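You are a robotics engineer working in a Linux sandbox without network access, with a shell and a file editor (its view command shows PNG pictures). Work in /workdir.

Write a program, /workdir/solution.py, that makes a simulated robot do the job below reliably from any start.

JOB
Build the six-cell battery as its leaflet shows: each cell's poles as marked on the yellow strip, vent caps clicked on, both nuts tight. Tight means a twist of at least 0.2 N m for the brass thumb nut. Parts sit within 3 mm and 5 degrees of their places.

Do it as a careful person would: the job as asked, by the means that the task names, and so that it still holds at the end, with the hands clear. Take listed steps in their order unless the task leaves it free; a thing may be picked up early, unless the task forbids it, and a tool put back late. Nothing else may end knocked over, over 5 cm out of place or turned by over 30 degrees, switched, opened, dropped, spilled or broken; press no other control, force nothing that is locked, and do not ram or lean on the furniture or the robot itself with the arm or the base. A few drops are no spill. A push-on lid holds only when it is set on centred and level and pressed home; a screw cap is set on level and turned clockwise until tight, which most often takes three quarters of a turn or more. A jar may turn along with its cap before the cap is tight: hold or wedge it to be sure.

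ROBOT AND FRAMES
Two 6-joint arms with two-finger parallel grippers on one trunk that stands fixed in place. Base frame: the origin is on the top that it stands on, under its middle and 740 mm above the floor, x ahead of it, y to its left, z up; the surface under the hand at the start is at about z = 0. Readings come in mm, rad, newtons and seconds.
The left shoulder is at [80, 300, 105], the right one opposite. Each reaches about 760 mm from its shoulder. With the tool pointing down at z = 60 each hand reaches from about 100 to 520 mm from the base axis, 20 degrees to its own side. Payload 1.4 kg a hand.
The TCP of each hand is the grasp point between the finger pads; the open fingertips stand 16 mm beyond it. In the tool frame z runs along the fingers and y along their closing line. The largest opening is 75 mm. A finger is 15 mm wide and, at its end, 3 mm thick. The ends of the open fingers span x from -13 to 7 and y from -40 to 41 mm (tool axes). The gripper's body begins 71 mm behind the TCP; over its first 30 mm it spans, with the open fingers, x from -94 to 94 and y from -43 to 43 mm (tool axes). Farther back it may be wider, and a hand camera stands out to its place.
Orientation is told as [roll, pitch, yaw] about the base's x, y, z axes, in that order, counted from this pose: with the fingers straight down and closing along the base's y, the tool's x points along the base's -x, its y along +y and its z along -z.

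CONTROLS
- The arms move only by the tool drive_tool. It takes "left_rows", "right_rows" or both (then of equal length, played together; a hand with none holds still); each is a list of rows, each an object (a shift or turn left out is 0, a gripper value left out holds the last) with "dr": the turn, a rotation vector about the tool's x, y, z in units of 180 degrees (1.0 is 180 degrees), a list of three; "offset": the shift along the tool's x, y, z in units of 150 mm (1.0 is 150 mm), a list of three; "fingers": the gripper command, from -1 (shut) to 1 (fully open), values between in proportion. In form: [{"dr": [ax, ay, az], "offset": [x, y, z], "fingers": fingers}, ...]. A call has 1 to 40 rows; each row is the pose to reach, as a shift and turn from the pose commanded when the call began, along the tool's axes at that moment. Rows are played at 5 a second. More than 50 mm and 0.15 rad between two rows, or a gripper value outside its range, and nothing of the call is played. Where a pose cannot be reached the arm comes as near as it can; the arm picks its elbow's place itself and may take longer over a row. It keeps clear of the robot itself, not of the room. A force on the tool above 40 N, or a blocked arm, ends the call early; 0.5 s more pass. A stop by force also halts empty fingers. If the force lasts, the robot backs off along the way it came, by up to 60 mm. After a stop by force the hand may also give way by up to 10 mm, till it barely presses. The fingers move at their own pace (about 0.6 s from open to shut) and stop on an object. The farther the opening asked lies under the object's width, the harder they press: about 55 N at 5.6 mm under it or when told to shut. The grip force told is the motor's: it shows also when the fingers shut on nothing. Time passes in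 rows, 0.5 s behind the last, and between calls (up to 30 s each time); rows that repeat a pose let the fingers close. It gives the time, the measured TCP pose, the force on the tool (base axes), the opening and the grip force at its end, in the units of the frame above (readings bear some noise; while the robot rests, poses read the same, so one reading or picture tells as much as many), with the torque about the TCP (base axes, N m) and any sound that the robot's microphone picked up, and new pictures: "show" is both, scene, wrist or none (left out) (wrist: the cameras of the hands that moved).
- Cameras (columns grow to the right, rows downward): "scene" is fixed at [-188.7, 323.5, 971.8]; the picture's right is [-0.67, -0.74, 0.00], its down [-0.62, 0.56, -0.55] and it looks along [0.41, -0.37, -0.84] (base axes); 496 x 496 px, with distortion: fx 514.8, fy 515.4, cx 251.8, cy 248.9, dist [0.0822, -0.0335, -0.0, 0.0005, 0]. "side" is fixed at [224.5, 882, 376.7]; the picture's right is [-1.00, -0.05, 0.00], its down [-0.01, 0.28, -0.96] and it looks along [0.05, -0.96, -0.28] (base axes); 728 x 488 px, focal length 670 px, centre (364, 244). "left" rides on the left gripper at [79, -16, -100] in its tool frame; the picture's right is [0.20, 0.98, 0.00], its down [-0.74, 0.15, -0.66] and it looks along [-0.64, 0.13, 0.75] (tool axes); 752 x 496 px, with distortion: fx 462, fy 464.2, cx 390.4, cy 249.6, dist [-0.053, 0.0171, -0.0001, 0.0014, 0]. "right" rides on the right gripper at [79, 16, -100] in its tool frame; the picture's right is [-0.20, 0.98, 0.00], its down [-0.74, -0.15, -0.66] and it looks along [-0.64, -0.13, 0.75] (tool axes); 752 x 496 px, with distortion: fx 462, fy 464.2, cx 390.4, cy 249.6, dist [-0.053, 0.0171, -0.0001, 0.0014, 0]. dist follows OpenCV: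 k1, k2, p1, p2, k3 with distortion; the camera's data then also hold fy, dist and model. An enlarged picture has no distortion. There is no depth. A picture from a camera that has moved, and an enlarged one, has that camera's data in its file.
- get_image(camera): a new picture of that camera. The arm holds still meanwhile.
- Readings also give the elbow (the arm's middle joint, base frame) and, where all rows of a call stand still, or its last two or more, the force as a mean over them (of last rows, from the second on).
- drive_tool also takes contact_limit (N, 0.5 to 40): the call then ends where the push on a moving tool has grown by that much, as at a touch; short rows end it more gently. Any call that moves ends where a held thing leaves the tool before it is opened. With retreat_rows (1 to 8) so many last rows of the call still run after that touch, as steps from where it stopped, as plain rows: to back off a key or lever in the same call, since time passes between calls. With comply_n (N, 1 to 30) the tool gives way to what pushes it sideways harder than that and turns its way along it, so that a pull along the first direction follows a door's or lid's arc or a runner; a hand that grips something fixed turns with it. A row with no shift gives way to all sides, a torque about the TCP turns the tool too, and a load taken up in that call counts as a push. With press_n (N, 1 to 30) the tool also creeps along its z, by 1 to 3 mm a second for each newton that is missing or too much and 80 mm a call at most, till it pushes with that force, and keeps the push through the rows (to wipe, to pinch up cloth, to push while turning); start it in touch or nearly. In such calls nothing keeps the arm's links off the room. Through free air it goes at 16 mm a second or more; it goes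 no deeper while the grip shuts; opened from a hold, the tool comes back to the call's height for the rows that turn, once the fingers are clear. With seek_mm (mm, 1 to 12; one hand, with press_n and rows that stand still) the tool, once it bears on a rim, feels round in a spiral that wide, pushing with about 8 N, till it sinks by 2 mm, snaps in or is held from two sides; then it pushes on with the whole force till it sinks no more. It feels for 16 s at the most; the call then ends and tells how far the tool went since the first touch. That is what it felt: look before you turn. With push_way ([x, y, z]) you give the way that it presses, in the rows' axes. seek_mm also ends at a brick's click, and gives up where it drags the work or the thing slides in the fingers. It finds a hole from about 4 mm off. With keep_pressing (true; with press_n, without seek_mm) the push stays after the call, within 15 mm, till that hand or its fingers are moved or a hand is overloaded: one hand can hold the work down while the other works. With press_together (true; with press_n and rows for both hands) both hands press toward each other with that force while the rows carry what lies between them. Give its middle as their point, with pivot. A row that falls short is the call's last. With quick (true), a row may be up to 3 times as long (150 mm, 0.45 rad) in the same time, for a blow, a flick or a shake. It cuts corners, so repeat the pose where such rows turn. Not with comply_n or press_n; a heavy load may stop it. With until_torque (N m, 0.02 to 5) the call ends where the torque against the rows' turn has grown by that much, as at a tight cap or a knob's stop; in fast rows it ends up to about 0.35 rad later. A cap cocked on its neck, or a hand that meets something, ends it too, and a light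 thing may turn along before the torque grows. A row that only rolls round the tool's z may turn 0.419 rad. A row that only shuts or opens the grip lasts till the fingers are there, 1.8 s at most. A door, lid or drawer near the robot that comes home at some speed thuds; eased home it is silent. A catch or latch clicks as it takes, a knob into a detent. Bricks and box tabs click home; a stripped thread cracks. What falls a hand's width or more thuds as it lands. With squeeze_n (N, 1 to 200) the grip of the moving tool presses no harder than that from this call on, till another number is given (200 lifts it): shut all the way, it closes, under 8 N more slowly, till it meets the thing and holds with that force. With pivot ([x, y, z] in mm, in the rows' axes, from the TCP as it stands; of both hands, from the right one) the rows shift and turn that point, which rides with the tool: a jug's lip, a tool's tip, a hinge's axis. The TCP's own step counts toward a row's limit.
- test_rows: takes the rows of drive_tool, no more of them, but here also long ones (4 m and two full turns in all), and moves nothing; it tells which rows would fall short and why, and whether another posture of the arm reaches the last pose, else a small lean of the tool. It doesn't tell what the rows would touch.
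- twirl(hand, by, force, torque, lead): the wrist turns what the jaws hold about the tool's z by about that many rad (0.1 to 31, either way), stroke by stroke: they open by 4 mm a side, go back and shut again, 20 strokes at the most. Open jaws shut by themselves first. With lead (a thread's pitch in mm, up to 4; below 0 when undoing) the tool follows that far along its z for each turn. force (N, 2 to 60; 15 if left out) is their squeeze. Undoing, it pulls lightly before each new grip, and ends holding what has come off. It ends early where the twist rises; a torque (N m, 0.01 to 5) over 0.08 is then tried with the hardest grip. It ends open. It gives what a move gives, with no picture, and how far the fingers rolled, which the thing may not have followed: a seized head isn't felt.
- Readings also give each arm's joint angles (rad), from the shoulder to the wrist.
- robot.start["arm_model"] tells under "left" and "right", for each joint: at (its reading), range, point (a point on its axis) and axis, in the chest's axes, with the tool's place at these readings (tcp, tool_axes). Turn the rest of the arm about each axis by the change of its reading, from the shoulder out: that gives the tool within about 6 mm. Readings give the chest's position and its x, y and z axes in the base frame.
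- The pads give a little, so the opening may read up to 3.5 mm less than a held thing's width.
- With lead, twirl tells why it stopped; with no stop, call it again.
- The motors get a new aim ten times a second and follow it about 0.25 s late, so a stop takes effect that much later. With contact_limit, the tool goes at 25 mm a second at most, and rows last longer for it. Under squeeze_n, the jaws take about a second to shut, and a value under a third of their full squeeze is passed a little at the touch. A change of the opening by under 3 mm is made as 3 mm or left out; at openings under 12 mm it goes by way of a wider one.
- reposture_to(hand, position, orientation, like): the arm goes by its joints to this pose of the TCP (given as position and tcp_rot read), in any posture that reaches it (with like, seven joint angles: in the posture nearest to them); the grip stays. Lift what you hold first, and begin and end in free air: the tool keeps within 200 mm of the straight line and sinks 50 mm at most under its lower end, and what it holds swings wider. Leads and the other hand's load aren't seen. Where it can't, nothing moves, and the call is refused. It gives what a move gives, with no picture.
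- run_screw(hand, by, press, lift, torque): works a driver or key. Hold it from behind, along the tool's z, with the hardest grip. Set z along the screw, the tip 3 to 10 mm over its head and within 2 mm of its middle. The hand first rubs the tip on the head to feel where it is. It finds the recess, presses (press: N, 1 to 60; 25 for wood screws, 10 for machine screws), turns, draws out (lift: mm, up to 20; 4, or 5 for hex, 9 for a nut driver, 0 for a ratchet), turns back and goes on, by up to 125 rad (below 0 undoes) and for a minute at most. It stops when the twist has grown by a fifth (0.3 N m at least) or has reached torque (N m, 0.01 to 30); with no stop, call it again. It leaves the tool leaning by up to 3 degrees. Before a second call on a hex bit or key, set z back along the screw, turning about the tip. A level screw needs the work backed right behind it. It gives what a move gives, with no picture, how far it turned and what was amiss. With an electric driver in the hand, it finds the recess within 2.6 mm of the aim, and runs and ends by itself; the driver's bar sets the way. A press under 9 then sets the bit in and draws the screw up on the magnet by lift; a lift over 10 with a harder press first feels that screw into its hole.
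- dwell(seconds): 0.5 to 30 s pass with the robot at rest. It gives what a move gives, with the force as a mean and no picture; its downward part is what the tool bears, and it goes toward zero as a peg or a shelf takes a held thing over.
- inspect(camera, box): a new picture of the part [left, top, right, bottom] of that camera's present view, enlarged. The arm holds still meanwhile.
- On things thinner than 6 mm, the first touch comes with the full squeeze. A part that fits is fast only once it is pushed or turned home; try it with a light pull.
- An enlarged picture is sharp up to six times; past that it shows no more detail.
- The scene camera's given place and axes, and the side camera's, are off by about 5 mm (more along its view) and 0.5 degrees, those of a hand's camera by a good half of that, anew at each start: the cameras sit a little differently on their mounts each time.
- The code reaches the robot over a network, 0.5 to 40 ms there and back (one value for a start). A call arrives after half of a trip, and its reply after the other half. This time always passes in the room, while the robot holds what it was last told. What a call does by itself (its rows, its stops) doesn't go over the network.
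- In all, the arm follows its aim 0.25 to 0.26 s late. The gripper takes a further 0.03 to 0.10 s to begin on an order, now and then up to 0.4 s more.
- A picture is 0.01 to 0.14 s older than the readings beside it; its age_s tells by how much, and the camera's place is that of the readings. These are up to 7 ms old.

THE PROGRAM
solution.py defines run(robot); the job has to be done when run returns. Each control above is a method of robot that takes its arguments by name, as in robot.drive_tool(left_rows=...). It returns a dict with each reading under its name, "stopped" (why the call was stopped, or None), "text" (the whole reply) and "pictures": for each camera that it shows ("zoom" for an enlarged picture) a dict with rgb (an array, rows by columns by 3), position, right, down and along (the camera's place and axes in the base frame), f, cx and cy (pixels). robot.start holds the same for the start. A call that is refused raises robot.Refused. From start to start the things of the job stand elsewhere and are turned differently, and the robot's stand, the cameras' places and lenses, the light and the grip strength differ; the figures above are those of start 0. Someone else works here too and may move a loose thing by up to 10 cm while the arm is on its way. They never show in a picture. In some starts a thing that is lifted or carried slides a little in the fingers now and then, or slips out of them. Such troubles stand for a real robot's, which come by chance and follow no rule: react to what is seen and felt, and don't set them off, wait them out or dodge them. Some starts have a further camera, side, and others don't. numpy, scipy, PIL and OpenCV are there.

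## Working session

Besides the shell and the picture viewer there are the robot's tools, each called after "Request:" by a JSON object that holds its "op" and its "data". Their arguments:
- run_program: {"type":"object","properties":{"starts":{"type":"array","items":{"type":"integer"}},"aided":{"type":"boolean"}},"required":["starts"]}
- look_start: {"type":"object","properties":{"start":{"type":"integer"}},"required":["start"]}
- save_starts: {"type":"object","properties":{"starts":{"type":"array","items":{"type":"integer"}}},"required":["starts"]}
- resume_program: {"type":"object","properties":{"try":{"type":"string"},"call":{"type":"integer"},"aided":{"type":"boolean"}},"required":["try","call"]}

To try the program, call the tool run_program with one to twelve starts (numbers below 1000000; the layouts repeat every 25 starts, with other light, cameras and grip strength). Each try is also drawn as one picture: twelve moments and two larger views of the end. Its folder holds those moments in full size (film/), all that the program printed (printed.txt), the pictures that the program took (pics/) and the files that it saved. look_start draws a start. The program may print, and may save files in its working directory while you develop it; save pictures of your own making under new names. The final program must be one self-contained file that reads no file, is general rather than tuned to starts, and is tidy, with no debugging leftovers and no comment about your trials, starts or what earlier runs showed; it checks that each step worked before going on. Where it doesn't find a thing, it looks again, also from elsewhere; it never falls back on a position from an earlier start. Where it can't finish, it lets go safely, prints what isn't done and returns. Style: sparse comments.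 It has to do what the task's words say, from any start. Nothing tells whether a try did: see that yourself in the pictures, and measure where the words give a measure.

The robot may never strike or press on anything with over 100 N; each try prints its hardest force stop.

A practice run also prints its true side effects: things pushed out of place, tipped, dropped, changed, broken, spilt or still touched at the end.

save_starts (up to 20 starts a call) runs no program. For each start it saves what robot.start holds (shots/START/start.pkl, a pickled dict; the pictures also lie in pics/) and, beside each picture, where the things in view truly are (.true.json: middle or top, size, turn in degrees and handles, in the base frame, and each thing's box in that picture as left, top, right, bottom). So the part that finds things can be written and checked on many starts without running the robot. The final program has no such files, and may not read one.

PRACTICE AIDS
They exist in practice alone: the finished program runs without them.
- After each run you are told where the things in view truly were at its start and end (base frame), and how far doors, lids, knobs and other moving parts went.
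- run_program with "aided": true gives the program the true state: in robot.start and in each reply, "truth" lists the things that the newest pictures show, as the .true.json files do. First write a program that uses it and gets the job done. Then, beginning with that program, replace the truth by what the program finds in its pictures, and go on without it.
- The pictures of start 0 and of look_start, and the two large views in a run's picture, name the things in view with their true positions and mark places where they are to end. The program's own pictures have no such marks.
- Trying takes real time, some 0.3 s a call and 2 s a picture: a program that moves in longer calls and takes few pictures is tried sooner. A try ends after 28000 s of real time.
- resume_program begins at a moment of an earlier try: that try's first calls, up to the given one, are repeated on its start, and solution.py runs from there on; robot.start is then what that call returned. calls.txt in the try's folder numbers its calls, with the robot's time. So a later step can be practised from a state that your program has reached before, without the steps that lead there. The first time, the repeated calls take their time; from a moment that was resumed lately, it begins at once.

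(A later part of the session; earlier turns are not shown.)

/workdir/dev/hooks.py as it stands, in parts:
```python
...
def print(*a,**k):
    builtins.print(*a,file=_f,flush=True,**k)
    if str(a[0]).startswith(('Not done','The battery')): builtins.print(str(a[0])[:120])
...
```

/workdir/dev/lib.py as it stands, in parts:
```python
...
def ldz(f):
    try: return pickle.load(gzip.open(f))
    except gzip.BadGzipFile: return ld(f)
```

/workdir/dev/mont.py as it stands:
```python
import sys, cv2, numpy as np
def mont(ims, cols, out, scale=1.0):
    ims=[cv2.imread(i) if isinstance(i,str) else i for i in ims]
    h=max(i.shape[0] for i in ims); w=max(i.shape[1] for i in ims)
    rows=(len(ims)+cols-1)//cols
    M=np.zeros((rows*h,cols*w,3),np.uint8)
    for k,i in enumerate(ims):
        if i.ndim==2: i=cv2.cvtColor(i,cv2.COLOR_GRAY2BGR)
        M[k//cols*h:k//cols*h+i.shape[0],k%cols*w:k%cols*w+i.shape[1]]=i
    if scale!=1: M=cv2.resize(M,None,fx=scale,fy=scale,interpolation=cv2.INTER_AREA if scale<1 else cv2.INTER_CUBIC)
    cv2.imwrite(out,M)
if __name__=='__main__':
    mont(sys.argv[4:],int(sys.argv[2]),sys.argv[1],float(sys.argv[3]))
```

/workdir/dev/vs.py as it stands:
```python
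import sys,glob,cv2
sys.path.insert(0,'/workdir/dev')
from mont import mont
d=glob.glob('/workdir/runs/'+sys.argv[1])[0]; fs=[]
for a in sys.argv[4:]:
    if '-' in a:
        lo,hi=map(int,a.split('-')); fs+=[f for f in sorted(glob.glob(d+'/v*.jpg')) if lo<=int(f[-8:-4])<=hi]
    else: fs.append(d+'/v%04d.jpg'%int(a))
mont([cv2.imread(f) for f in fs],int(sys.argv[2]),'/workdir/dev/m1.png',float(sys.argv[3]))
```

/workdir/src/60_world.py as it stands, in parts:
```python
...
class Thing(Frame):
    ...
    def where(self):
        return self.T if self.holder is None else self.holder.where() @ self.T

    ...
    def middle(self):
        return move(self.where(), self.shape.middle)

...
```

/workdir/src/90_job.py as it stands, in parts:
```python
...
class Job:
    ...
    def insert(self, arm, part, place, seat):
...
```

Request:
{"op": "resume_program", "data": {"try": "023_start2", "call": 41}}

```text
start 2: the program ran to its end; ended at 400 s after 168 calls; force stops 0; side effects: none; picture: runs/029_start2/film.png
truly, at the start (base frame, mm): blue cell carrier middle [360.0, -240.0, 72.0], turned -83.0 degrees; wet cell middle [203.0, -324.0, 53.0], turned -33.0 degrees; wet cell middle [135.0, -112.0, 53.0], turned 86.0 degrees; wet cell middle [244.0, -77.0, 53.0], turned -51.0 degrees; wet cell middle [230.0, -197.0, 53.0], turned -165.0 degrees; wet cell middle [335.0, -4.0, 53.0], turned -137.0 degrees; wet cell middle [466.0, 6.0, 53.0], turned -15.0 degrees; cell link middle [478.0, -563.0, 12.0], turned -143.0 degrees; cell link middle [388.0, -549.0, 12.0], turned 124.0 degrees; cell link middle [292.0, -461.0, 12.0], turned 16.0 degrees; cell link middle [318.0, -585.0, 12.0], turned -162.0 degrees; cell link middle [497.0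, -448.0, 12.0], turned 60.0 degrees; clear cover middle [478.0, -210.0, 20.0], turned -95.0 degrees; vent cap middle [620.0, -596.0, 8.0], turned 145.0 degrees; vent cap middle [447.0, -448.0, 8.0], turned 53.0 degrees; vent cap middle [184.0, -600.0, 8.0], turned -162.0 degrees
truly, at the end (base frame, mm): blue cell carrier middle [360.0, -240.0, 72.0], turned -83.0 degrees; wet cell middle [357.0, -219.0, 61.0], turned -82.0 degrees; wet cell middle [135.0, -112.0, 53.0], turned 86.0 degrees; wet cell middle [311.0, -62.0, 26.0], turned -95.0 degrees; wet cell middle [230.0, -197.0, 53.0], turned -165.0 degrees; wet cell middle [378.0, 45.0, 16.0], turned -129.0 degrees; wet cell middle [369.0, -303.0, 61.0], turned -83.0 degrees; cell link middle [478.0, -563.0, 12.0], turned -143.0 degrees; cell link middle [388.0, -549.0, 12.0], turned 124.0 degrees; cell link middle [292.0, -461.0, 12.0], turned 16.0 degrees; cell link middle [318.0, -585.0, 12.0], turned -162.0 degrees; cell link middle [497.0, -448.0, 12.0], turned 60.0 degrees; clear cover middle [478.0, -210.0, 20.0], turned -95.0 degrees; vent cap middle [620.0, -596.0, 8.0], turned 145.0 degrees; vent cap middle [447.0, -448.0, 8.0], turned 53.0 degrees; vent cap middle [184.0, -600.0, 8.0], turned -162.0 degrees
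Giving up: no cell can be brought to its place
Not done: cell 1 is not in place; cell 2 is not in place; cell 4 is not in place; cell 6 is not in place; vent cap 1 is
```

```bash
cd /workdir; grep -v "^   look\|^   settle" runs/029_start2/log.txt | cut -c1-220 | head -120; cat src/50_arm.py
```

```text
RECOVER 41 0 [('right', array([253., -68., 190.]), 0.0)]
   forget cell [256.56 -65.09 105.47]
   forget cell [345.36   7.65   0.01]
   found cell [ 145. -103.] z 53 up [-0. -0.  1.] 0.74 call 47
   found cell [ 242. -188.] z 53 up [0. 0. 1.] 0.75 call 49
ADVANCE 49 t=96 cpu=23 done 0 things 24
  choose 49-49 0.5s cost 1.8 right cell at [477.  19.] -> ['cell 1', 'cell 3', 'cell 5']
  hold 58-58 0.0s w 31.7 q [0.6  0.73 1.01 1.   0.32 0.67]
  take 49-60 2.2s w 31.7 in hand [37.65 -0.94 74.56] [-0.48  0.01 -0.87]
  insert 64-72 0.6s cell 5 True off [ 3.07 -0.8   0.9   0.39] rel [ 3.02 -0.54 -0.8 ] F [ 1.3  0.7 -0.7] q [-0.02 -0.18  2.16  0.63  0.05  0.14]
  check 75-80 1.3s cell 5 off [ 0.21 -1.24  0.48  0.  ] rel [ 0.14  0.15 -1.24]
ADVANCE 80 t=145 cpu=29 done 1 things 24
  choose 80-80 0.4s cost 3.5 right cell at [ 216. -315.] -> ['cell 1', 'cell 3']
  hold 87-87 0.0s w 51.7 q [-0.14 -0.59  2.38  1.11 -0.14 -0.41]
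  take 80-89 2.1s w 51.7 in hand [18.36 -0.07 81.38] [-0.25 -0.   -0.97]
  insert 93-99 0.6s cell 3 True off [ 0.33 -1.09  0.37  0.26] rel [-0.07  0.32 -1.09] F [2.1 0.5 3.5] q [ 0.3   0.16  1.77  1.26 -0.3  -1.73]
  check 102-104 0.2s cell 3 off [ 0.51 -1.2   0.31  0.27] rel [ 0.51 -0.03 -1.2 ]
ADVANCE 104 t=179 cpu=33 done 2 things 24
  choose 104-104 0.3s none
  choose 104-104 0.3s none
  choose 104-104 0.3s none
Trying again: no cell can be brought to its place
RECOVER 112 195.8 [('right', array([ 282., -256.,  186.]), 39.8)]
ADVANCE 114 t=198 cpu=38 done 2 things 24
  choose 114-114 0.3s none
  choose 114-114 0.3s none
  choose 114-114 0.3s none
Trying again: no cell can be brought to its place
RECOVER 122 217.7 [('right', array([ 278., -201.,  211.]), 39.8)]
ADVANCE 124 t=220 cpu=42 done 2 things 24
  choose 124-124 0.3s none
  choose 124-124 0.3s none
  choose 124-124 0.3s none
Trying again: no cell can be brought to its place
RECOVER 132 237.8 [('right', array([ 329., -250.,  188.]), 39.8)]
ADVANCE 134 t=240 cpu=47 done 2 things 24
  choose 134-134 0.3s none
  choose 134-134 0.3s none
  choose 134-134 0.3s none
Trying again: no cell can be brought to its place
RECOVER 142 259.1 [('right', array([ 320., -289.,  187.]), 39.8)]
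ADVANCE 144 t=261 cpu=52 done 2 things 24
  choose 144-144 0.3s none
  choose 144-144 0.3s none
  choose 144-144 0.3s none
   found link [ 512. -435.] z 11 up [ 0. -0.  1.] 0.83 call 152
   forget link [ 497.32 -552.29    0.  ]
Trying again: no cell can be brought to its place
RECOVER 152 281.6 [('right', array([ 279., -201.,  211.]), 39.8)]
ADVANCE 154 t=283 cpu=56 done 2 things 24
  choose 154-154 0.3s none
  choose 154-154 0.3s none
  choose 154-154 0.3s none
Trying again: no cell can be brought to its place
RECOVER 162 298.8 [('right', array([ 328., -248.,  189.]), 39.8)]
ADVANCE 164 t=301 cpu=61 done 2 things 24
  choose 164-164 0.3s none
  choose 164-164 0.3s none
  choose 164-164 0.3s none
Trying again: no cell can be brought to its place
RECOVER 173 325.9 [('right', array([ 282., -260.,  185.]), 39.8)]
ADVANCE 175 t=328 cpu=66 done 2 things 24
  choose 175-175 0.3s none
  choose 175-175 0.3s none
  choose 175-175 0.3s none
Trying again: no cell can be brought to its place
RECOVER 183 348.0 [('right', array([ 277., -200.,  210.]), 39.8)]
ADVANCE 185 t=350 cpu=71 done 2 things 24
  choose 185-185 0.3s none
  choose 185-185 0.3s none
  choose 185-185 0.3s none
Trying again: no cell can be brought to its place
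RECOVER 193 365.3 [('right', array([ 329., -249.,  189.]), 39.8)]
ADVANCE 195 t=367 cpu=76 done 2 things 24
  choose 195-195 0.3s none
  choose 195-195 0.3s none
  choose 195-195 0.3s none
Giving up: no cell can be brought to its place
RECOVER 204 391.9 [('right', array([ 281., -258.,  188.]), 39.8)]
Not done: cell 1 is not in place; cell 2 is not in place; cell 4 is not in place; cell 6 is not in place; vent cap 1 is not in place; vent cap 2 is not in place; vent cap 3 is not in place; vent cap 4 is not in place; ve
END 209 400.1 real 348


# ---------------------------------------------------------------- one arm

PARK = np.array([0, -0.9, 2.1, 1.3, 0, 0])


class Arm:
    """Where an arm truly is, as learnt from pictures, and how far its joints trail their commands."""
    STIFF = np.array([80, 80, 80, 10, 10, 10]) * 1000.0
    SLACK = spread(0.5, 0.15)
    MIDDLE = np.array([0, 0.2, 1.3, 1.1, 0, 0])

    def __init__(self, belief, start, name):
        self.name, self.side = name, 1 if name == 'left' else -1
        self.chain = Chain(start['arm_model'][name], start['chest position'])
        self.stand = Frame(belief, pose(self.chain.base), spread((6, 6, 3), (0.7, 0.7, 0.3)))
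        self.bend = Numbers(belief, np.diag(np.r_[0.008, 0.008, 0.008, 0.04, 0.04, 0.05, [0.004] * 6] ** 2))
        self.tip = Frame(belief, np.eye(4), spread((0.4, 0.4, 1), 0.15))
        self.slack = Frame(belief, np.eye(4), self.SLACK)
        self.mount = Frame(belief, camera_mount(self.side), spread(2.6, 0.25))
        self.body = hand_balls(self.side)
        self.band = np.array([6, 15, 14, 13, 11, 10]) * 1e-3
        self.bias = np.zeros(6)
        self.q, self.held, self.opening, self.gripped, self.adrift = None, None, 75.0, 0.0, False
        self.read(start)
        self.aimed, self.rest, self.perched = self.q.copy(), PARK, [PARK]

    def read(self, reply):
        get = lambda key: reply[f'{self.name}_{key}']
        roll, pitch, yaw = get('tcp_rot')
        q = self.chain.solve(pose(get('position'), spin(2, yaw) @ spin(1, pitch) @ spin(0, roll) @ DOWN))[0]
        rough = self.chain.joints(get('joint angles'))
        q = q if abs(q - rough).max() < 0.02 else rough
        if self.q is not None and abs(q - self.q).max() > 2e-4:
            keep = np.exp(-norm(q - self.q) / 0.6 - 0.15)
            self.slack.fade(keep)
            self.slack.T = nudge(keep * nudge_of(self.slack.T))
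            self.slack.loosen((1 - keep ** 2) * self.SLACK)
        self.q, self.width = q, get('grip_width')
        self.posture = dict(hand=self.name, position=get('position'), orientation=get('tcp_rot'), like=get('joint angles'))
        self.force, self.torque = np.array(get('wrist_force')), np.array(get('wrist_torque'))

    def bent(self, q):
        return self.bend.value[:6] + self.bend.value[6:] * (q - self.MIDDLE)

    def links(self, q):
        points, T = self.chain.links(q + self.bent(q))
        stand = self.stand.T @ pose(-self.chain.base)
        return move(stand, points), stand @ T @ self.tip.T @ self.slack.T

    def where(self, q=None):
        return self.links(self.q if q is None else q)[1]

    def solve(self, T):
        q, room = self.chain.solve(pose(self.chain.base) @ inv(self.stand.T) @ T @ inv(self.tip.T @ self.slack.T))
        inside = self.chain.room(q)
        q = q - self.bent(q)
        return q, np.minimum(self.chain.room(q), np.where(room < inside, room, 9))

    def guess(self):
        q = self.q + self.bent(self.q)
        J = self.chain.jacobian(q)
        joints = Guess(self.chain.tool(q), np.c_[J, J * (self.q - self.MIDDLE)] @ self.bend.A)
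        return self.stand.guess() @ pose(-self.chain.base) @ joints @ self.tip.guess() @ self.slack.guess()

    def camera(self):
        return self.guess() @ self.mount.guess()

    def balls(self, q, opening):
        """Balls that fill the hand and then the arm, for each row of joint angles: middles and radii."""
        q = np.atleast_2d(q)
        points, T = self.links(q)
        hand = np.vstack([FINGER_BALLS, FINGER_BALLS * (1, -1, 1, 1), self.body])
        spreading = np.repeat([Y, -Y, 0 * Y], [len(FINGER_BALLS), len(FINGER_BALLS), len(self.body)], 0)
        shoulder, elbow, wrist, knuckle = points[:, :, None]
        ahead = lambda a: (spin(2, q[:, 0]) @ spin(1, a) @ -X)[:, None]
        crank, motor = elbow + 60 * ahead(q[:, 1] + q[:, 2]), ahead(q[:, 1:4].sum(1))
        t = np.linspace(0, 1, 6)[:, None]
        parts = [carry(T, hand[:, :3] + np.reshape(opening, (-1, 1, 1)) / 2 * spreading), knuckle + 62 * motor,
                 (2 * knuckle + wrist) / 3 + 35 * motor, crank + t * (wrist - crank), shoulder + t * (elbow - shoulder)]
        return np.concatenate(parts, 1), np.r_[hand[:, 3], 39, 40, 46, 40, 38, 38, 38, 43, 45, 38, 35, 35, 38, 44]

    def strain(self, q, force, point=np.zeros(3)):
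        """How far the commands must lead the joints for a force (N, base axes) at a point of the tool."""
        local = self.chain.tool(q)[:3, :3].T @ force
        return self.chain.jacobian(q).T @ np.r_[local, np.cross(point, local)] / self.STIFF

    def sag(self, q):
        if self.held is None:
            return self.bias
        return self.bias + self.strain(q, Z * WEIGHT[self.held.kind], move(self.held.T, self.held.shape.middle))

    def commands(self, Q):
        """Commands that lead a run of joint angles by each joint's friction."""
        lead, rows = np.clip(self.aimed - self.q - self.sag(self.q), -self.band, self.band), []
        for before, q in zip([self.q, *Q], Q):
            lead = np.clip(lead + 4 * (q - before), -self.band, self.band)
            rows.append(q + self.sag(q) + lead)
        return np.array(rows)

    def learn_friction(self, moved):
        way = np.sign(moved) * (abs(moved) > 0.003)
        miss = np.clip(self.aimed - self.q - self.sag(self.q) - way * self.band, -0.012, 0.012) * abs(way)
        self.bias = self.bias + 0.3 * miss
        self.band = np.clip(self.band + 0.12 * way * miss, 0.003, 0.03)
        self.adrift |= abs(self.bias).max() > 0.022

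    def rows(self, C):
        here = inv(self.chain.tool(self.aimed))
        steps = [nudge_of(here @ T) for T in self.chain.tool(C)]
        fingers = float(np.clip(self.opening / 37.5 - 1, -1, 1))
        return [dict(offset=(s[:3] / 150).tolist(), dr=(s[3:] / np.pi).tolist(), fingers=fingers) for s in steps]

    def lengths(self, Q):
        """The way along rows of joint angles, counted in rows at full speed."""
        T = self.chain.tool(Q)
        cos = (np.einsum('nij,nij->n', T[1:, :3, :3], T[:-1, :3, :3]) - 1) / 2
        mm, rad = norm(np.diff(T[:, :3, 3], axis=0)), np.arccos(np.clip(cos, -1, 1))
        return np.r_[0, np.cumsum(np.maximum.reduce([mm / 42, rad / 0.13, abs(np.diff(Q, axis=0)).max(1) / 0.17]))]

    def dense(self, Q, step):
        Q = np.vstack([np.linspace(a, b, 6, endpoint=False) for a, b in zip(Q, Q[1:])] + [Q[-1]])
        s = self.lengths(Q)
        return between(np.linspace(0, s[-1], 2 + int(s[-1] / step)), s, Q)

    def paced(self, Q, speed):
        """A path from here, cut into rows, gentle at both ends."""
        Q = self.dense(np.vstack([self.q, Q]), 0.05)
        s = self.lengths(Q)
        for n in range(2, 999):
            steps = np.minimum(np.minimum(0.3 * np.arange(1, n + 1), 0.1 * 1.8 ** np.arange(n)[::-1]), speed)
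            if steps.sum() >= s[-1]:
                return between(np.cumsum(steps) * s[-1] / steps.sum(), s, Q)

    def playable(self, C):
        """Commands with rows put in where a step is too long."""
        C = np.vstack([self.aimed, C])
        while (long := np.nonzero(np.diff(self.lengths(C)) > 1.1)[0]).size:
            C = np.insert(C, long + 1, (C[long] + C[long + 1]) / 2, 0)
        return C[1:]

    def levelled(self, Q):
        """A path with the wrist turned so that the held part stays as upright as at its ends."""
        v = spin(2, Q[:, 5]) @ (DOWN @ self.held.T[:3, 2])
        pitch = np.pi - np.arctan2(v[:, 0], norm(v[:, 1:])) - Q[:, 1] - Q[:, 2]
        level = np.clip(np.c_[pitch, np.arctan2(v[:, 1], v[:, 2])], self.chain.low[3:5] + 0.05, self.chain.high[3:5] - 0.05)
        ends = (Q[:, 3:5] - level)[[0, -1]]
        return np.c_[Q[:, :3], level + np.linspace(*ends, len(Q)), Q[:, 5]]

    def column(self, parts, grasps, rises):
        """Joint angles that hold parts at heights over their poses, leaning outward as little as reach demands.

        Returns the angles and the leans (inf: out of reach), by part and height."""
        T = np.repeat((parts @ grasps)[:, None], len(rises), 1)
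        T[..., 2, 3] += rises
        pivot = parts[:, None, :3, 3] + np.outer(rises, Z)
        out = T[..., :3, 3] - T[..., :3, :3] @ self.chain.TIP - self.chain.base
        facing = spin(2, np.arctan2(out[..., 1], out[..., 0]))
        Q, leans = np.zeros(T.shape[:2] + (6,)), np.full(T.shape[:2], np.inf)
        for angle in np.r_[0:12:1.5, 12:50:3] * DEG:
            left = np.isinf(leans)
            if left.any():
                R, Tl = facing[left] @ turn(-Y * angle) @ facing[left].swapaxes(1, 2), T[left]
                Tl[:, :3, 3] -= pivot[left]
                Tl[:, :3] = R @ Tl[:, :3]
                Tl[:, :3, 3] += pivot[left]
                Q[left], room = self.solve(Tl)
                leans[left] = np.where(room > 0.035, angle, np.inf)
        return Q, leans
```

View /workdir/runs/029_start2/film.png

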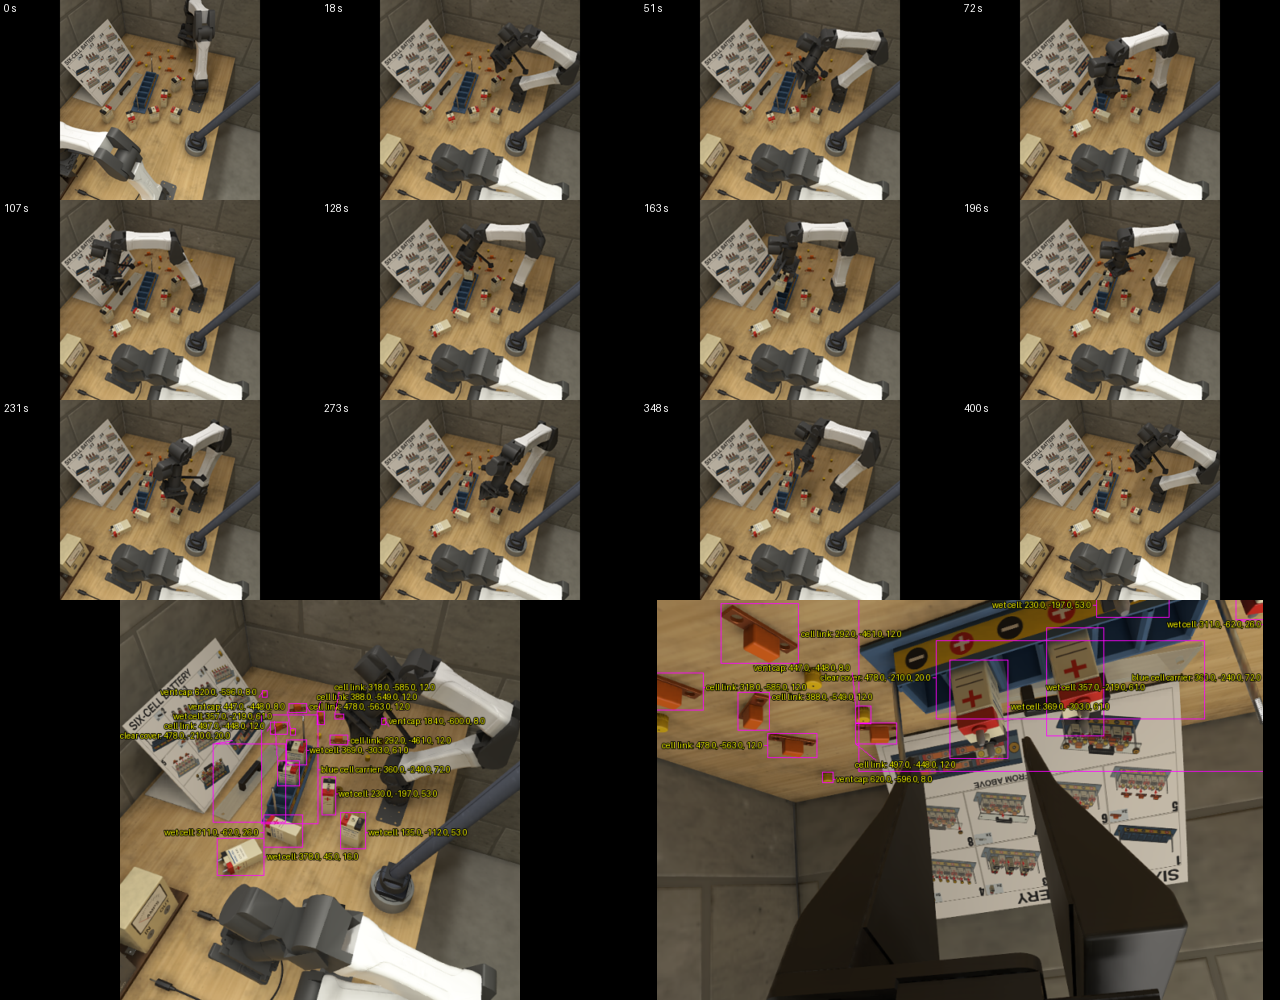

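```bash
cd /workdir; cat dev/lib.py; cat dev/why.py; head -30 runs/029_start2/log.txt | cut -c1-200; cat > dev/ls.py <<'E'
import sys; sys.path.insert(0,'/workdir/dev')
from lib import *
job,n=ldz(sys.argv[1])
for t in job.world.things: print(t.kind,t.middle().round(),t.where()[2,:3].round(2),'held' if t.holder else '',getattr(t,'sightings',''),getattr(t,'misses',''),t.failures)
E
python3 dev/ls.py runs/023_start2/job0041.pkl; python3 dev/ls.py runs/029_start2/job0104.pkl | grep cell
```

```text
import sys,glob,pickle,time,os
sys.path.insert(0,'/workdir/dev')
_upto=os.environ.get('UPTO','99')
for _f in sorted(glob.glob('/workdir/src/*.py')):
    if os.path.basename(_f)[:2]<=_upto: exec(compile(open(_f).read(),_f,'exec'))
from mont import mont
np.set_printoptions(precision=2,suppress=True,linewidth=170)
def ld(f): return pickle.load(open(f,'rb'))
KIND={'blue cell carrier':'carrier','wet cell':'cell','cell link':'link','vent cap':'cap','clear cover':'cover'}
def truth(tr): return [(KIND.get(t['name'],'nut'),flat(*t['centre'][:2],t['yaw']*DEG)) for t in tr]
def canvas(v): 
    im=np.clip(v.rgb[:,:,::-1],0,255).astype(np.uint8).copy(); im[v.clear==0]=im[v.clear==0]//2+np.uint8([60,0,60]); return im
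def draw(im,v,fit,txt=None,k=1):
    if not hasattr(fit,'line'): return
    uv=(v.pixels(move(fit.T,fit.line.P))+.5)*k-.5
    for p,h in zip(uv,fit.hit): cv2.circle(im,tuple(np.round(p*16).astype(int)),13,(0,255,0) if h>.5 else (255,0,255),-1,cv2.LINE_AA,4)
    cv2.putText(im,txt or '%.2f'%fit.score,tuple(uv.mean(0).astype(int)+[10,-10]),0,.5,(255,255,0),1,cv2.LINE_AA)
import types,gzip
_m=types.ModuleType('sol'); sys.modules['sol']=_m; _m.__dict__.update(globals())
def ldz(f):
    try: return pickle.load(gzip.open(f))
    except gzip.BadGzipFile: return ld(f)
from lib import *
def why(job,arm,kind,T,entry=0.,skip=None):
    P=job.planner; grips,rises=GRIPS[kind],P.rises(kind,entry); names=['own','table','walls','clutter','other','pole']
    for s,S in enumerate(grips.turns):
        for g,G in enumerate(grips.poses):
            q,room=arm.solve(T@S@G)
            if room<-.05: continue
            Q,le=arm.column((T@S)[None],G[None],rises); load=move(inv(G),SHAPES[kind].bulk); load=np.where((rises>entry+3)[:,None,None],load,-arm.chain.TIP*.8)
            gp=job.space.gaps(arm,Q[0],grips.widths[g]+P.spare,load,skip).min(0); k=gp.argmin()
            print(arm.name,s,'w',grips.widths[g],'th %.0f'%-np.degrees(np.arcsin(G[2,0])),'room %.2f'%room,q,'lean',(le[0]/DEG).round(),'gap %.1f'%gp[k],names[k] if k<6 else k)
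def mkjob(f):
    o,n=ldz(f)
    if isinstance(o,Job): return o
    rig=o; job=Job.__new__(Job); job.rig=rig; job.world,job.space,job.belief=rig.world,rig.space,rig.belief; job.planner=Planner(rig); return job
if __name__=='__main__':
    job=mkjob(sys.argv[1]); p=np.array(sys.argv[3:5],float); t=min(job.world.all(sys.argv[2]),key=lambda t:norm(t.where()[:2,3]-p)); print(t.where()[:3,3],[x.where()[:3,3] for x in job.world.all('leaflet')])
    for a in job.rig.arms: why(job,a,t.kind,t.where(),skip=t)
RECOVER 41 0 [('right', array([253., -68., 190.]), 0.0)]
   forget cell [256.56 -65.09 105.47]
   forget cell [345.36   7.65   0.01]
   look 45 W car=85 cov=74 cel!10 cel=70 cel=46 cel!15 cel!22 cel!34 lin!31 nut!13 nut!20
   found cell [ 145. -103.] z 53 up [-0. -0.  1.] 0.74 call 47
   look 47 W car=74 cel=69 cel=71 cov=78 cel=75 cel!15 lin!24 lin!35
   found cell [ 242. -188.] z 53 up [0. 0. 1.] 0.75 call 49
   look 49 W car=79 cel=71 cel=76 cel!29 cel!29 nut!0 cel=72 cel!13 lin!22 lin=43 nut!25 nut!29 nut!23 nut!21
ADVANCE 49 t=96 cpu=23 done 0 things 24
  choose 49-49 0.5s cost 1.8 right cell at [477.  19.] -> ['cell 1', 'cell 3', 'cell 5']
   look 51 W cel=89 cel!12 lin=43 nut!19 nut!20 nut!20
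   look 53 W cel=85
   settle 53 1 [-3.6 -0.2 -4.  -0.7  0.7  0.4] -> [-0.4  0.2  0.9 -0.3 -0.2  0.2] True
   settle 55 2 [ 2.4  0.  12.1  0.7 -1.7 -0.1] -> [ 1.   0.4  0.1  0.7 -1.  -0.5] True
  hold 58-58 0.0s w 31.7 q [0.6  0.73 1.01 1.   0.32 0.67]
   look 60 W cel=69 cel!15 cap!30
  take 49-60 2.2s w 31.7 in hand [37.65 -0.94 74.56] [-0.48  0.01 -0.87]
   look 62 W car=76 cov=91 cel=70 lin=85 lin=91 lin=91 lin=91
   look 64 W car=70 cov=75 cel=71 lin=84
   settle 64 4 [ 4.2  1.3 -3.6  0.  -1.9  0.4] -> [ 1.3  0.1  0.2  0.  -0.3  0.1] True
   look 69 W car=65 cov=81 cel=74 lin=79
   settle 69 0 [ 1.6 -0.3  0.1  0.1 -0.5  0.2] -> [ 1.6 -0.3  0.1  0.1 -0.5  0.2] True
   look 72 W car=56 cov=71 cel=72 lin=75
  insert 64-72 0.6s cell 5 True off [ 3.07 -0.8   0.9   0.39] rel [ 3.02 -0.54 -0.8 ] F [ 1.3  0.7 -0.7] q [-0.02 -0.18  2.16  0.63  0.05  0.14]
   look 76 W car=67 cov=84 cel=72 lin=82
   look 78 W cov=89 car=91 lin=85 lin=84
   look 80 W car=77 cov=90 cel=79 lin=91 lin=92 lin=91 lin=90 lin=90 lin=85 cap=87 lin=54
  check 75-80 1.3s cell 5 off [ 0.21 -1.24  0.48  0.  ] rel [ 0.14  0.15 -1.24]
ADVANCE 80 t=145 cpu=29 done 1 things 24
  choose 80-80 0.4s cost 3.5 right cell at [ 216. -315.] -> ['cell 1', 'cell 3']
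leaflet [ 634. -255.  131.] [-0.5   0.    0.86]    0
carrier [ 371. -229.   76.] [ 0.01 -0.    1.  ]    0
cell [ 242. -188.   53.] [0. 0. 1.]    0
cell [256. -66. 158.] [-0.    0.01  1.  ] held   1
cover [ 492. -198.   20.] [-0. -0.  1.]    0
link [ 307. -453.   11.] [ 0. -0.  1.]    0
link [ 513. -438.   11.] [-0. -0.  1.]    0
link [ 405. -540.   11.] [-0.  0.  1.]    0
nut [ 234. -249.    8.] [ 0. -0.  1.]    0
cell [ 145. -103.   53.] [-0. -0.  1.]    0
cell [ 216. -316.   53.] [ 0. -0.  1.]    0
cap [ 374. -448.    8.] [-0. -0.  1.]    0
cap [ 463. -438.    8.] [-0. -0.  1.]    0
cap [ 382. -638.    8.] [-0. -0.  1.]    0
cap [ 640. -585.    8.] [ 0. -0.  1.]    0
cell [345.   8.  53.] [-0.  0.  1.]    0
cell [477.  19.  53.] [ 0. -0.  1.]    0
cap [ 195. -409.    8.] [0. 0. 1.]    0
nut [ 179. -495.    8.] [0. 0. 1.]    0
link [ 335. -577.   11.] [ 0. -0.  1.]    0
cap [ 201. -595.    8.] [0. 0. 1.]    0
link [ 497. -553.   11.] [ 0. -0.  1.]    0
link [ 514. -437.   11.] [-0. -0.  1.]    0
link [ 513. -438.   11.] [-0. -0.  1.]    0
cell [ 242. -188.   53.] [0. 0. 1.]  8 0 0
cell [ 145. -103.   53.] [-0. -0.  1.]  6 0 0
cell [ 370. -208.   64.] [ 0. -0.  1.] held 13 0 0
cell [ 382. -291.   63.] [-0. -0.  1.] held 21 0 0
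cell [ 145. -103.   53.] [-0.  0.  1.]  1 0 0
cell [ 242. -188.   53.] [0. 0. 1.]  2 0 0
```

```bash
cd /workdir; python3 dev/vs.py 029_start2 3 0.6 41-50; ls runs/029_start2 | head -30
```

```text
calls.txt
end.pkl
film
film.png
job0041.pkl
job0049.pkl
job0080.pkl
job0104.pkl
job0112.pkl
job0114.pkl
job0122.pkl
job0124.pkl
job0132.pkl
job0134.pkl
job0142.pkl
job0144.pkl
job0152.pkl
job0154.pkl
job0162.pkl
job0164.pkl
job0173.pkl
job0175.pkl
job0183.pkl
job0185.pkl
job0193.pkl
job0195.pkl
job0204.pkl
log.pkl
log.txt
pics
```

View /workdir/dev/m1.png

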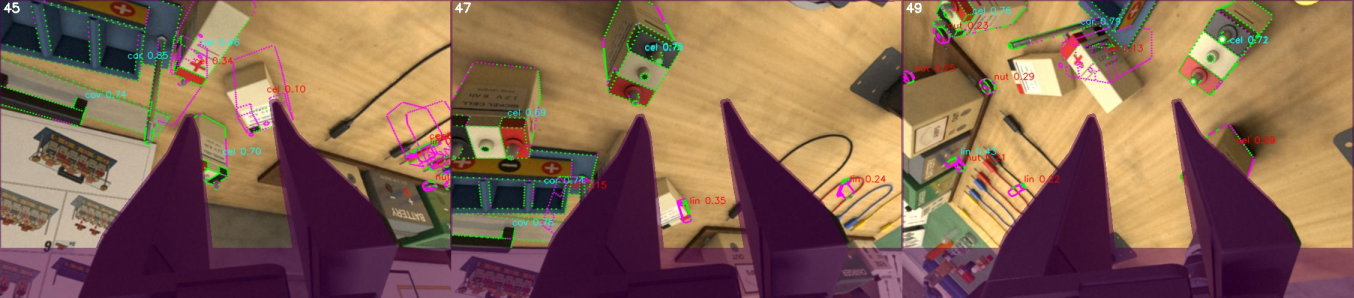

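```bash
cd /workdir; cat src/30_view.py; ls runs/029_start2/pics | head -20
```

```text
# ---------------------------------------------------------------- pictures

TABLE_RGB = np.array([200.0, 160, 100])
# Colours of each stuff once the table reads TABLE_RGB: log red/green, log green/blue, log brightness, and their spreads.
COLOURS = {
    WOOD: [(.215, .45, 0, .03, .06, .3)],
    BLUE: [(-.27, -.19, -.8, .09, .08, .45)],
    THREAD: [(.18, .26, -.8, .07, .08, .3), (.08, .13, -.3, .08, .09, .45)],
    RED: [(1.17, .22, -.45, .2, .13, .3), (.7, .12, -.25, .15, .08, .25), (.98, .38, -1.05, .13, .09, .2)],
    BLACK: [(.05, .08, -1.1, .05, .06, .33), (.17, .28, -1.3, .06, .1, .27)],
    CREAM: [(.07, .23, .2, .035, .05, .25), (.17, .39, -.1, .04, .06, .3)],
    STEEL: [(.08, .13, -.3, .08, .09, .45), (.2, .33, -.45, .06, .06, .25)],
    ORANGE: [(.76, 1.0, -.35, .07, .22, .3), (.58, .52, -.2, .07, .1, .25), (.87, .92, -1.1, .09, .14, .2)],
    COPPER: [(.6, .62, -.6, .1, .16, .3), (.37, .42, -.3, .06, .07, .35), (.75, .78, -1.2, .07, .1, .2)],
    YELLOW: [(.25, 1.6, -.2, .055, .3, .32), (.12, .9, .15, .035, .1, .15), (.35, 1.6, -.7, .05, .28, .25)],
    BRASS: [(.35, 1.1, -.8, .08, .22, .4), (.24, .95, .1, .06, .13, .25), (.48, 1.45, -.65, .05, .18, .28)],
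    CLEAR: [(.1, .22, 0, .04, .06, .3)],
    DARK: [(.15, .3, -1.4, .2, .4, .45)],
    PAPER: [(.03, .06, .2, .035, .05, .25)],
    FINGER: [(.13, .25, -1.15, .07, .12, .25)],
}


def tint(rgb):
    v = np.log(rgb + 10.0)
    return np.stack([v[..., 0] - v[..., 1], v[..., 1] - v[..., 2], np.log((rgb.mean(-1) + 10) / 163)], -1)


def colour_table():
    shades = tint(np.indices((64, 64, 80)).reshape(3, -1).T[:, ::-1] * 4 + 2.0).astype(np.float32)
    table = np.zeros((len(COLOURS), len(shades)), np.float32)
    for stuff, blobs in COLOURS.items():
        for blob in np.array(blobs, np.float32):
            far = (((shades - blob[:3]) / blob[3:]) ** 2).sum(1)
            table[stuff] = np.maximum(table[stuff], 1 / (1 + (far / 7) ** 3))
    return table, shades[:, 2].copy()


LIKENESS, BRIGHTNESS = colour_table()
SHADE = np.array([blobs[0][2] for blobs in COLOURS.values()], np.float32)


def table_colour(px, before):
    """The table's colour among these pixels; the earlier value where too little of it shows."""
    if len(px) < 300:
        return TABLE_RGB if before is None else before
    t = tint(px * (1 if before is None else TABLE_RGB / before))
    if before is None:
        near = (abs(t[:, 0] - 0.25) < 0.17) & (abs(t[:, 1] - 0.6) < 0.27)
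        near &= t[:, 2] > np.percentile(t[near, 2] if near.any() else t[:, 2], 30)
    else:
        near = (abs(t[:, 0] - 0.22) < 0.06) & (abs(t[:, 1] - 0.47) < 0.12) & (t[:, 2] > -0.8)
    return np.median(px[near], 0) if near.sum() >= 300 else table_colour([], before)


class View:
    """A picture without distortion, its colours levelled by the table's."""

    def __init__(self, shot, fixed=False):
        rgb, self.fixed = np.ascontiguousarray(shot['rgb']), fixed
        self.given = pose(shot['position'], square(np.c_[shot['right'], shot['down'], shot['along']]))
        self.focal = np.array([shot['f'], shot.get('fy', shot['f'])])
        self.centre = np.array([shot['cx'], shot['cy']]) - 0.5
        self.size = np.array(rgb.shape[1::-1])
        self.clear = np.ones(rgb.shape[:2], np.uint8)
        if shot.get('dist') is not None:
            K = np.c_[np.r_[np.diag(self.focal), [[0, 0]]], np.r_[self.centre, 1]]
            grid = cv2.initUndistortRectifyMap(K, np.array(shot['dist'], float), None, K, rgb.shape[1::-1], cv2.CV_32F)
            rgb = cv2.remap(rgb, *grid, cv2.INTER_CUBIC, borderMode=cv2.BORDER_REPLICATE)
            self.clear = cv2.remap(self.clear, *grid, cv2.INTER_NEAREST)
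        self.clear[[0, 1, -2, -1]] = self.clear[:, [0, 1, -2, -1]] = 0
        self.rgb = cv2.GaussianBlur(rgb.astype(np.float32), (0, 0), 0.7)

    def level(self, before, unhidden):
        uv = np.mgrid[:self.size[0]:6, :self.size[1]:6].T
        bare = (self.rays(uv) @ self.given[2, :3] < -0.15) & (self.at(unhidden, uv) > 0)
        self.wood = table_colour(self.at(self.rgb, uv[bare]), before)
        self.rgb *= np.float32(TABLE_RGB / self.wood)
        c = np.minimum(self.rgb * 0.25, [79, 63, 63]).astype(np.int32)
        self.code = (c[..., 2] * 64 + c[..., 1]) * 80 + c[..., 0]

    def pixels(self, P):
        return P[..., :2] / np.maximum(P[..., 2:], 1) * self.focal + self.centre

    def rays(self, uv):
        x = (uv - self.centre) / self.focal
        return unit(np.concatenate([x, np.ones_like(x[..., :1])], -1))

    def at(self, layer, uv):
        u = np.clip(uv[..., 0] + 0.5, 0, self.size[0] - 1).astype(np.int32)
        v = np.clip(uv[..., 1] + 0.5, 0, self.size[1] - 1).astype(np.int32)
        return layer[v, u]

    def like(self, stuff):
        return LIKENESS[stuff][self.code]

    def hide(self, P, margin=0, layer=None):
        """Takes the outline of these points (camera frame) out of the picture."""
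        P = P[P[:, 2] > 8]
        if len(P) > 2:
            hull = cv2.convexHull(np.clip(self.pixels(P), -5000, 5000).astype(np.int32))
            layer = self.clear if layer is None else layer
            cv2.fillConvexPoly(layer, hull, 0)
            if margin:
                cv2.polylines(layer, [hull], True, 0, 2 * margin)

    def hide_balls(self, P, radii):
        for (u, v), z, r in zip(self.pixels(P), P[:, 2], radii):
            if z > 60 and abs(u) + abs(v) < 9000:
                cv2.circle(self.clear, (int(u), int(v)), int(r * self.focal[0] / z), 0, -1)

    def spots(self, weight, least):
        """Middles and areas of the patches where the weight is high."""
        _, _, stats, middles = cv2.connectedComponentsWithStats(np.uint8(weight > 0.5) & self.clear)
        big = np.nonzero(stats[1:, 4] >= least)[0] + 1
        return middles[big], stats[big, 4]


# ---------------------------------------------------------------- fitting a shape to a picture

RANDOM = np.random.default_rng(0).standard_normal((1500, 6))


class Outline:
    """The edge points of a part that a camera can see. T and the others' poses are in the camera's frame."""

    def __init__(self, view, shape, T, others, most=260, cut=True):
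        eye = inv(T)[:3, 3]
        P, along, out, inner, outer = shape.outline(eye)
        self.whole = len(P)
        Pc = move(T, P)
        keep = np.nonzero((Pc[:, 2] > 25) & (view.at(view.clear, view.pixels(Pc)) >= cut))[0]
        if len(keep) > 2 * most:
            keep = keep[np.argsort(RANDOM[keep % 1500, 0])[:2 * most]]
        P, along, out, inner, outer, Pc = (a[keep] for a in (P, along, out, inner, outer, Pc))
        far = norm(Pc)
        gap = np.maximum(2 * far / view.focal[0], 0.5)[:, None] * (out @ T[:3, :3].T)
        rays = unit(np.r_[Pc, Pc + gap])
        depth, stuff = shape.cast(eye, rays @ T[:3, :3])
        hidden = depth[:len(P)] < far - 1.5
        for other, To in others:
            middle = move(To, other.middle)
            if (norm(np.cross(rays, middle)) < other.size).any():
                d, s = other.cast(inv(To)[:3, 3], rays @ To[:3, :3], 0)
                hidden |= np.minimum(d[:len(P)], d[len(P):]) < far - 1.5
                depth, stuff = np.minimum(d, depth), np.where(d < depth, s, stuff)
        behind = np.where(np.isfinite(depth), stuff, WOOD)[len(P):]
        seen = np.nonzero(~hidden)[0]
        self.share = len(seen) / max(len(P), 1) * min(1, len(P) / min(self.whole, 2 * most))
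        seen = seen[np.argsort(RANDOM[seen, 1])[:most]]
        self.P, self.along, self.out, self.inner = P[seen], along[seen], out[seen], inner[seen]
        self.outer = np.where(outer < 0, behind, outer)[seen]

    def project(self, view, T):
        """Pixels, outward normals in the picture, and the pixels' change per nudge of the part."""
        Pc, R = move(T, self.P), T[:3, :3]
        z = np.maximum(Pc[:, 2], 10)[:, None, None]
        D = (R[:2] - Pc[:, :2, None] / z * R[2]) * view.focal[:, None] / z
        t = (D @ self.along[:, :, None])[..., 0]
        n = unit(t[:, ::-1] * [1, -1])
        n *= np.sign((n * (D @ self.out[:, :, None])[..., 0]).sum(1))[:, None]
        return view.pixels(Pc), n, np.concatenate([D, np.cross(self.P[:, None], D)], 2)

    def match(self, view, uv, n, width):
        """How well the colours on both sides of the edges agree with the part's, for many placings at once."""
        inside, outside = view.at(view.code, uv - min(width, 3) * n), view.at(view.code, uv + width * n)
        a = LIKENESS[self.inner, inside]
        step = a - LIKENESS[self.inner, outside]
        step += 0.5 * (LIKENESS[self.outer, outside] - LIKENESS[self.outer, inside])
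        drop = np.clip(SHADE[self.inner] - SHADE[self.outer], -1, 1)
        step += drop * np.clip(1.5 * (BRIGHTNESS[inside] - BRIGHTNESS[outside]), -0.7, 0.7)
        weight = np.where(np.isin(self.inner, (CREAM, STEEL, CLEAR)), 0.5, 1)
        return (np.where(view.at(view.clear, uv), 0.6 * a + step, 0.6) * weight).mean(-1)

    def edges(self, view, uv, n, reach):
        """Where along each normal the picture has a fitting edge, and how sure that is."""
        s = np.arange(-reach - 2, reach + 2.01, 0.5)
        grid = (uv[:, None] + s[:, None] * n[:, None]).astype(np.float32)
        rgb = cv2.remap(view.rgb, grid, None, cv2.INTER_LINEAR, borderMode=cv2.BORDER_REPLICATE)
        d = rgb[:, 3:] - rgb[:, :-3]
        slope = norm(d + 1.2 * (d - d.mean(-1, keepdims=True)))
        slope = (slope[:, 1:] + slope[:, :-1]) / 2
        left, mid, right = slope[:, 1:-3], slope[:, 2:-2], slope[:, 3:-1]
        strength = (mid / (rgb[:, 4:-4].mean(-1) + 25)) ** 2
        like = LIKENESS[self.inner[:, None], view.at(view.code, grid)]
        differs = (self.inner != self.outer)[:, None]
        sure = strength / (strength + 0.012) * (0.2 + 0.8 * like[:, :-8]) * (1 - 0.5 * differs * like[:, 8:])
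        sure *= (mid >= left) & (mid > right) & (view.at(view.clear, grid[:, 4:-4]) > 0)
        k = np.arange(len(uv)), np.argmax(sure * np.exp(-(s[4:-4] / reach) ** 2), 1)
        bend = np.maximum(2 * mid[k] - left[k] - right[k], 1e-6)
        return s[4:-4][k[1]] + np.clip(0.25 * (right[k] - left[k]) / bend, -0.3, 0.3), sure[k], like[k]


def search(view, line, T, cov):
    """The likeliest nudge by the colours alone, from draws that close in on it."""
    uv, n, J = line.project(view, T)
    info, mean, size = np.linalg.inv(cov), np.zeros(6), np.ptp(uv, axis=0).min()
    for count in (1500, 600, 400, 400, 400, 400):
        blur = np.sqrt(np.einsum('nij,jk,nik->n', J, cov, J).mean() / 2)
        if blur < 1.3:
            break
        draws = mean + 1.3 * np.r_[[[0] * 6], RANDOM[:count]] @ np.linalg.cholesky(cov).T
        spots = np.float32(uv) + (np.float32(draws) @ np.float32(J.reshape(-1, 6).T)).reshape(len(draws), -1, 2)
        score = line.match(view, spots, np.float32(n), np.clip(0.4 * blur, 1.5, max(size / 5, 1.5)))
        best = draws[np.argsort(((draws @ info) * draws).sum(1) * 0.006 - score)[:25]]
        share = unit(np.arange(25.0, 0, -1)) ** 2
        mean = share @ best
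        cov = 0.8 * (best - mean).T * share @ (best - mean) + 0.06 * cov
    return mean


class Fit:
    """A part's pose in a picture, from a guess T and its covariance. shift is the nudge from the guess."""

    def __init__(self, view, shape, T, cov, others=()):
        self.T, self.shift, self.info, self.score, self.count, self.share = T, np.zeros(6), np.zeros((6, 6)), 0, 0, 0
        self.surprise = 0
        line = Outline(view, shape, T, others, 150)
        if len(line.P) < 12:
            return
        prior, self.shift = np.linalg.inv(cov), search(view, line, T, cov)
        for reach in (6, 4, 3, 2, 2):
            self.T = T @ nudge(self.shift)
            if reach > 2:
                line = Outline(view, shape, self.T, others)
            self.count, self.share = len(line.P), line.share
            if self.count < 12:
                return
            uv, n, J = line.project(view, self.T)
            off, sure, like = line.edges(view, uv, n, reach)
            J, step = (n[:, None] @ J)[:, 0], np.zeros(6)
            for _ in range(4):
                miss = off - J @ step
                w = sure / (1 + (miss / (0.3 * reach)) ** 2) * min(1, 60 / self.count) / 0.4
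                self.info = J.T * w @ J
                step = np.linalg.solve(self.info + prior, J.T @ (w * off) - prior @ self.shift)
            self.shift = self.shift + step
        self.T, self.line, self.hit = T @ nudge(self.shift), line, np.minimum(2 * sure, 1) * (abs(miss) < 1.2)
        self.score = (self.hit * (0.3 + 0.7 * like)).mean()
        self.surprise = self.shift @ prior @ self.shift
056_right.json
056_right.png
059_right.json
059_right.png
062_right.json
062_right.png
065_right.json
065_right.png
067_right.json
067_right.png
076_right.json
076_right.png
078_right.json
078_right.png
081_right.json
081_right.png
086_right.json
086_right.png
090_right.json
090_right.png
```

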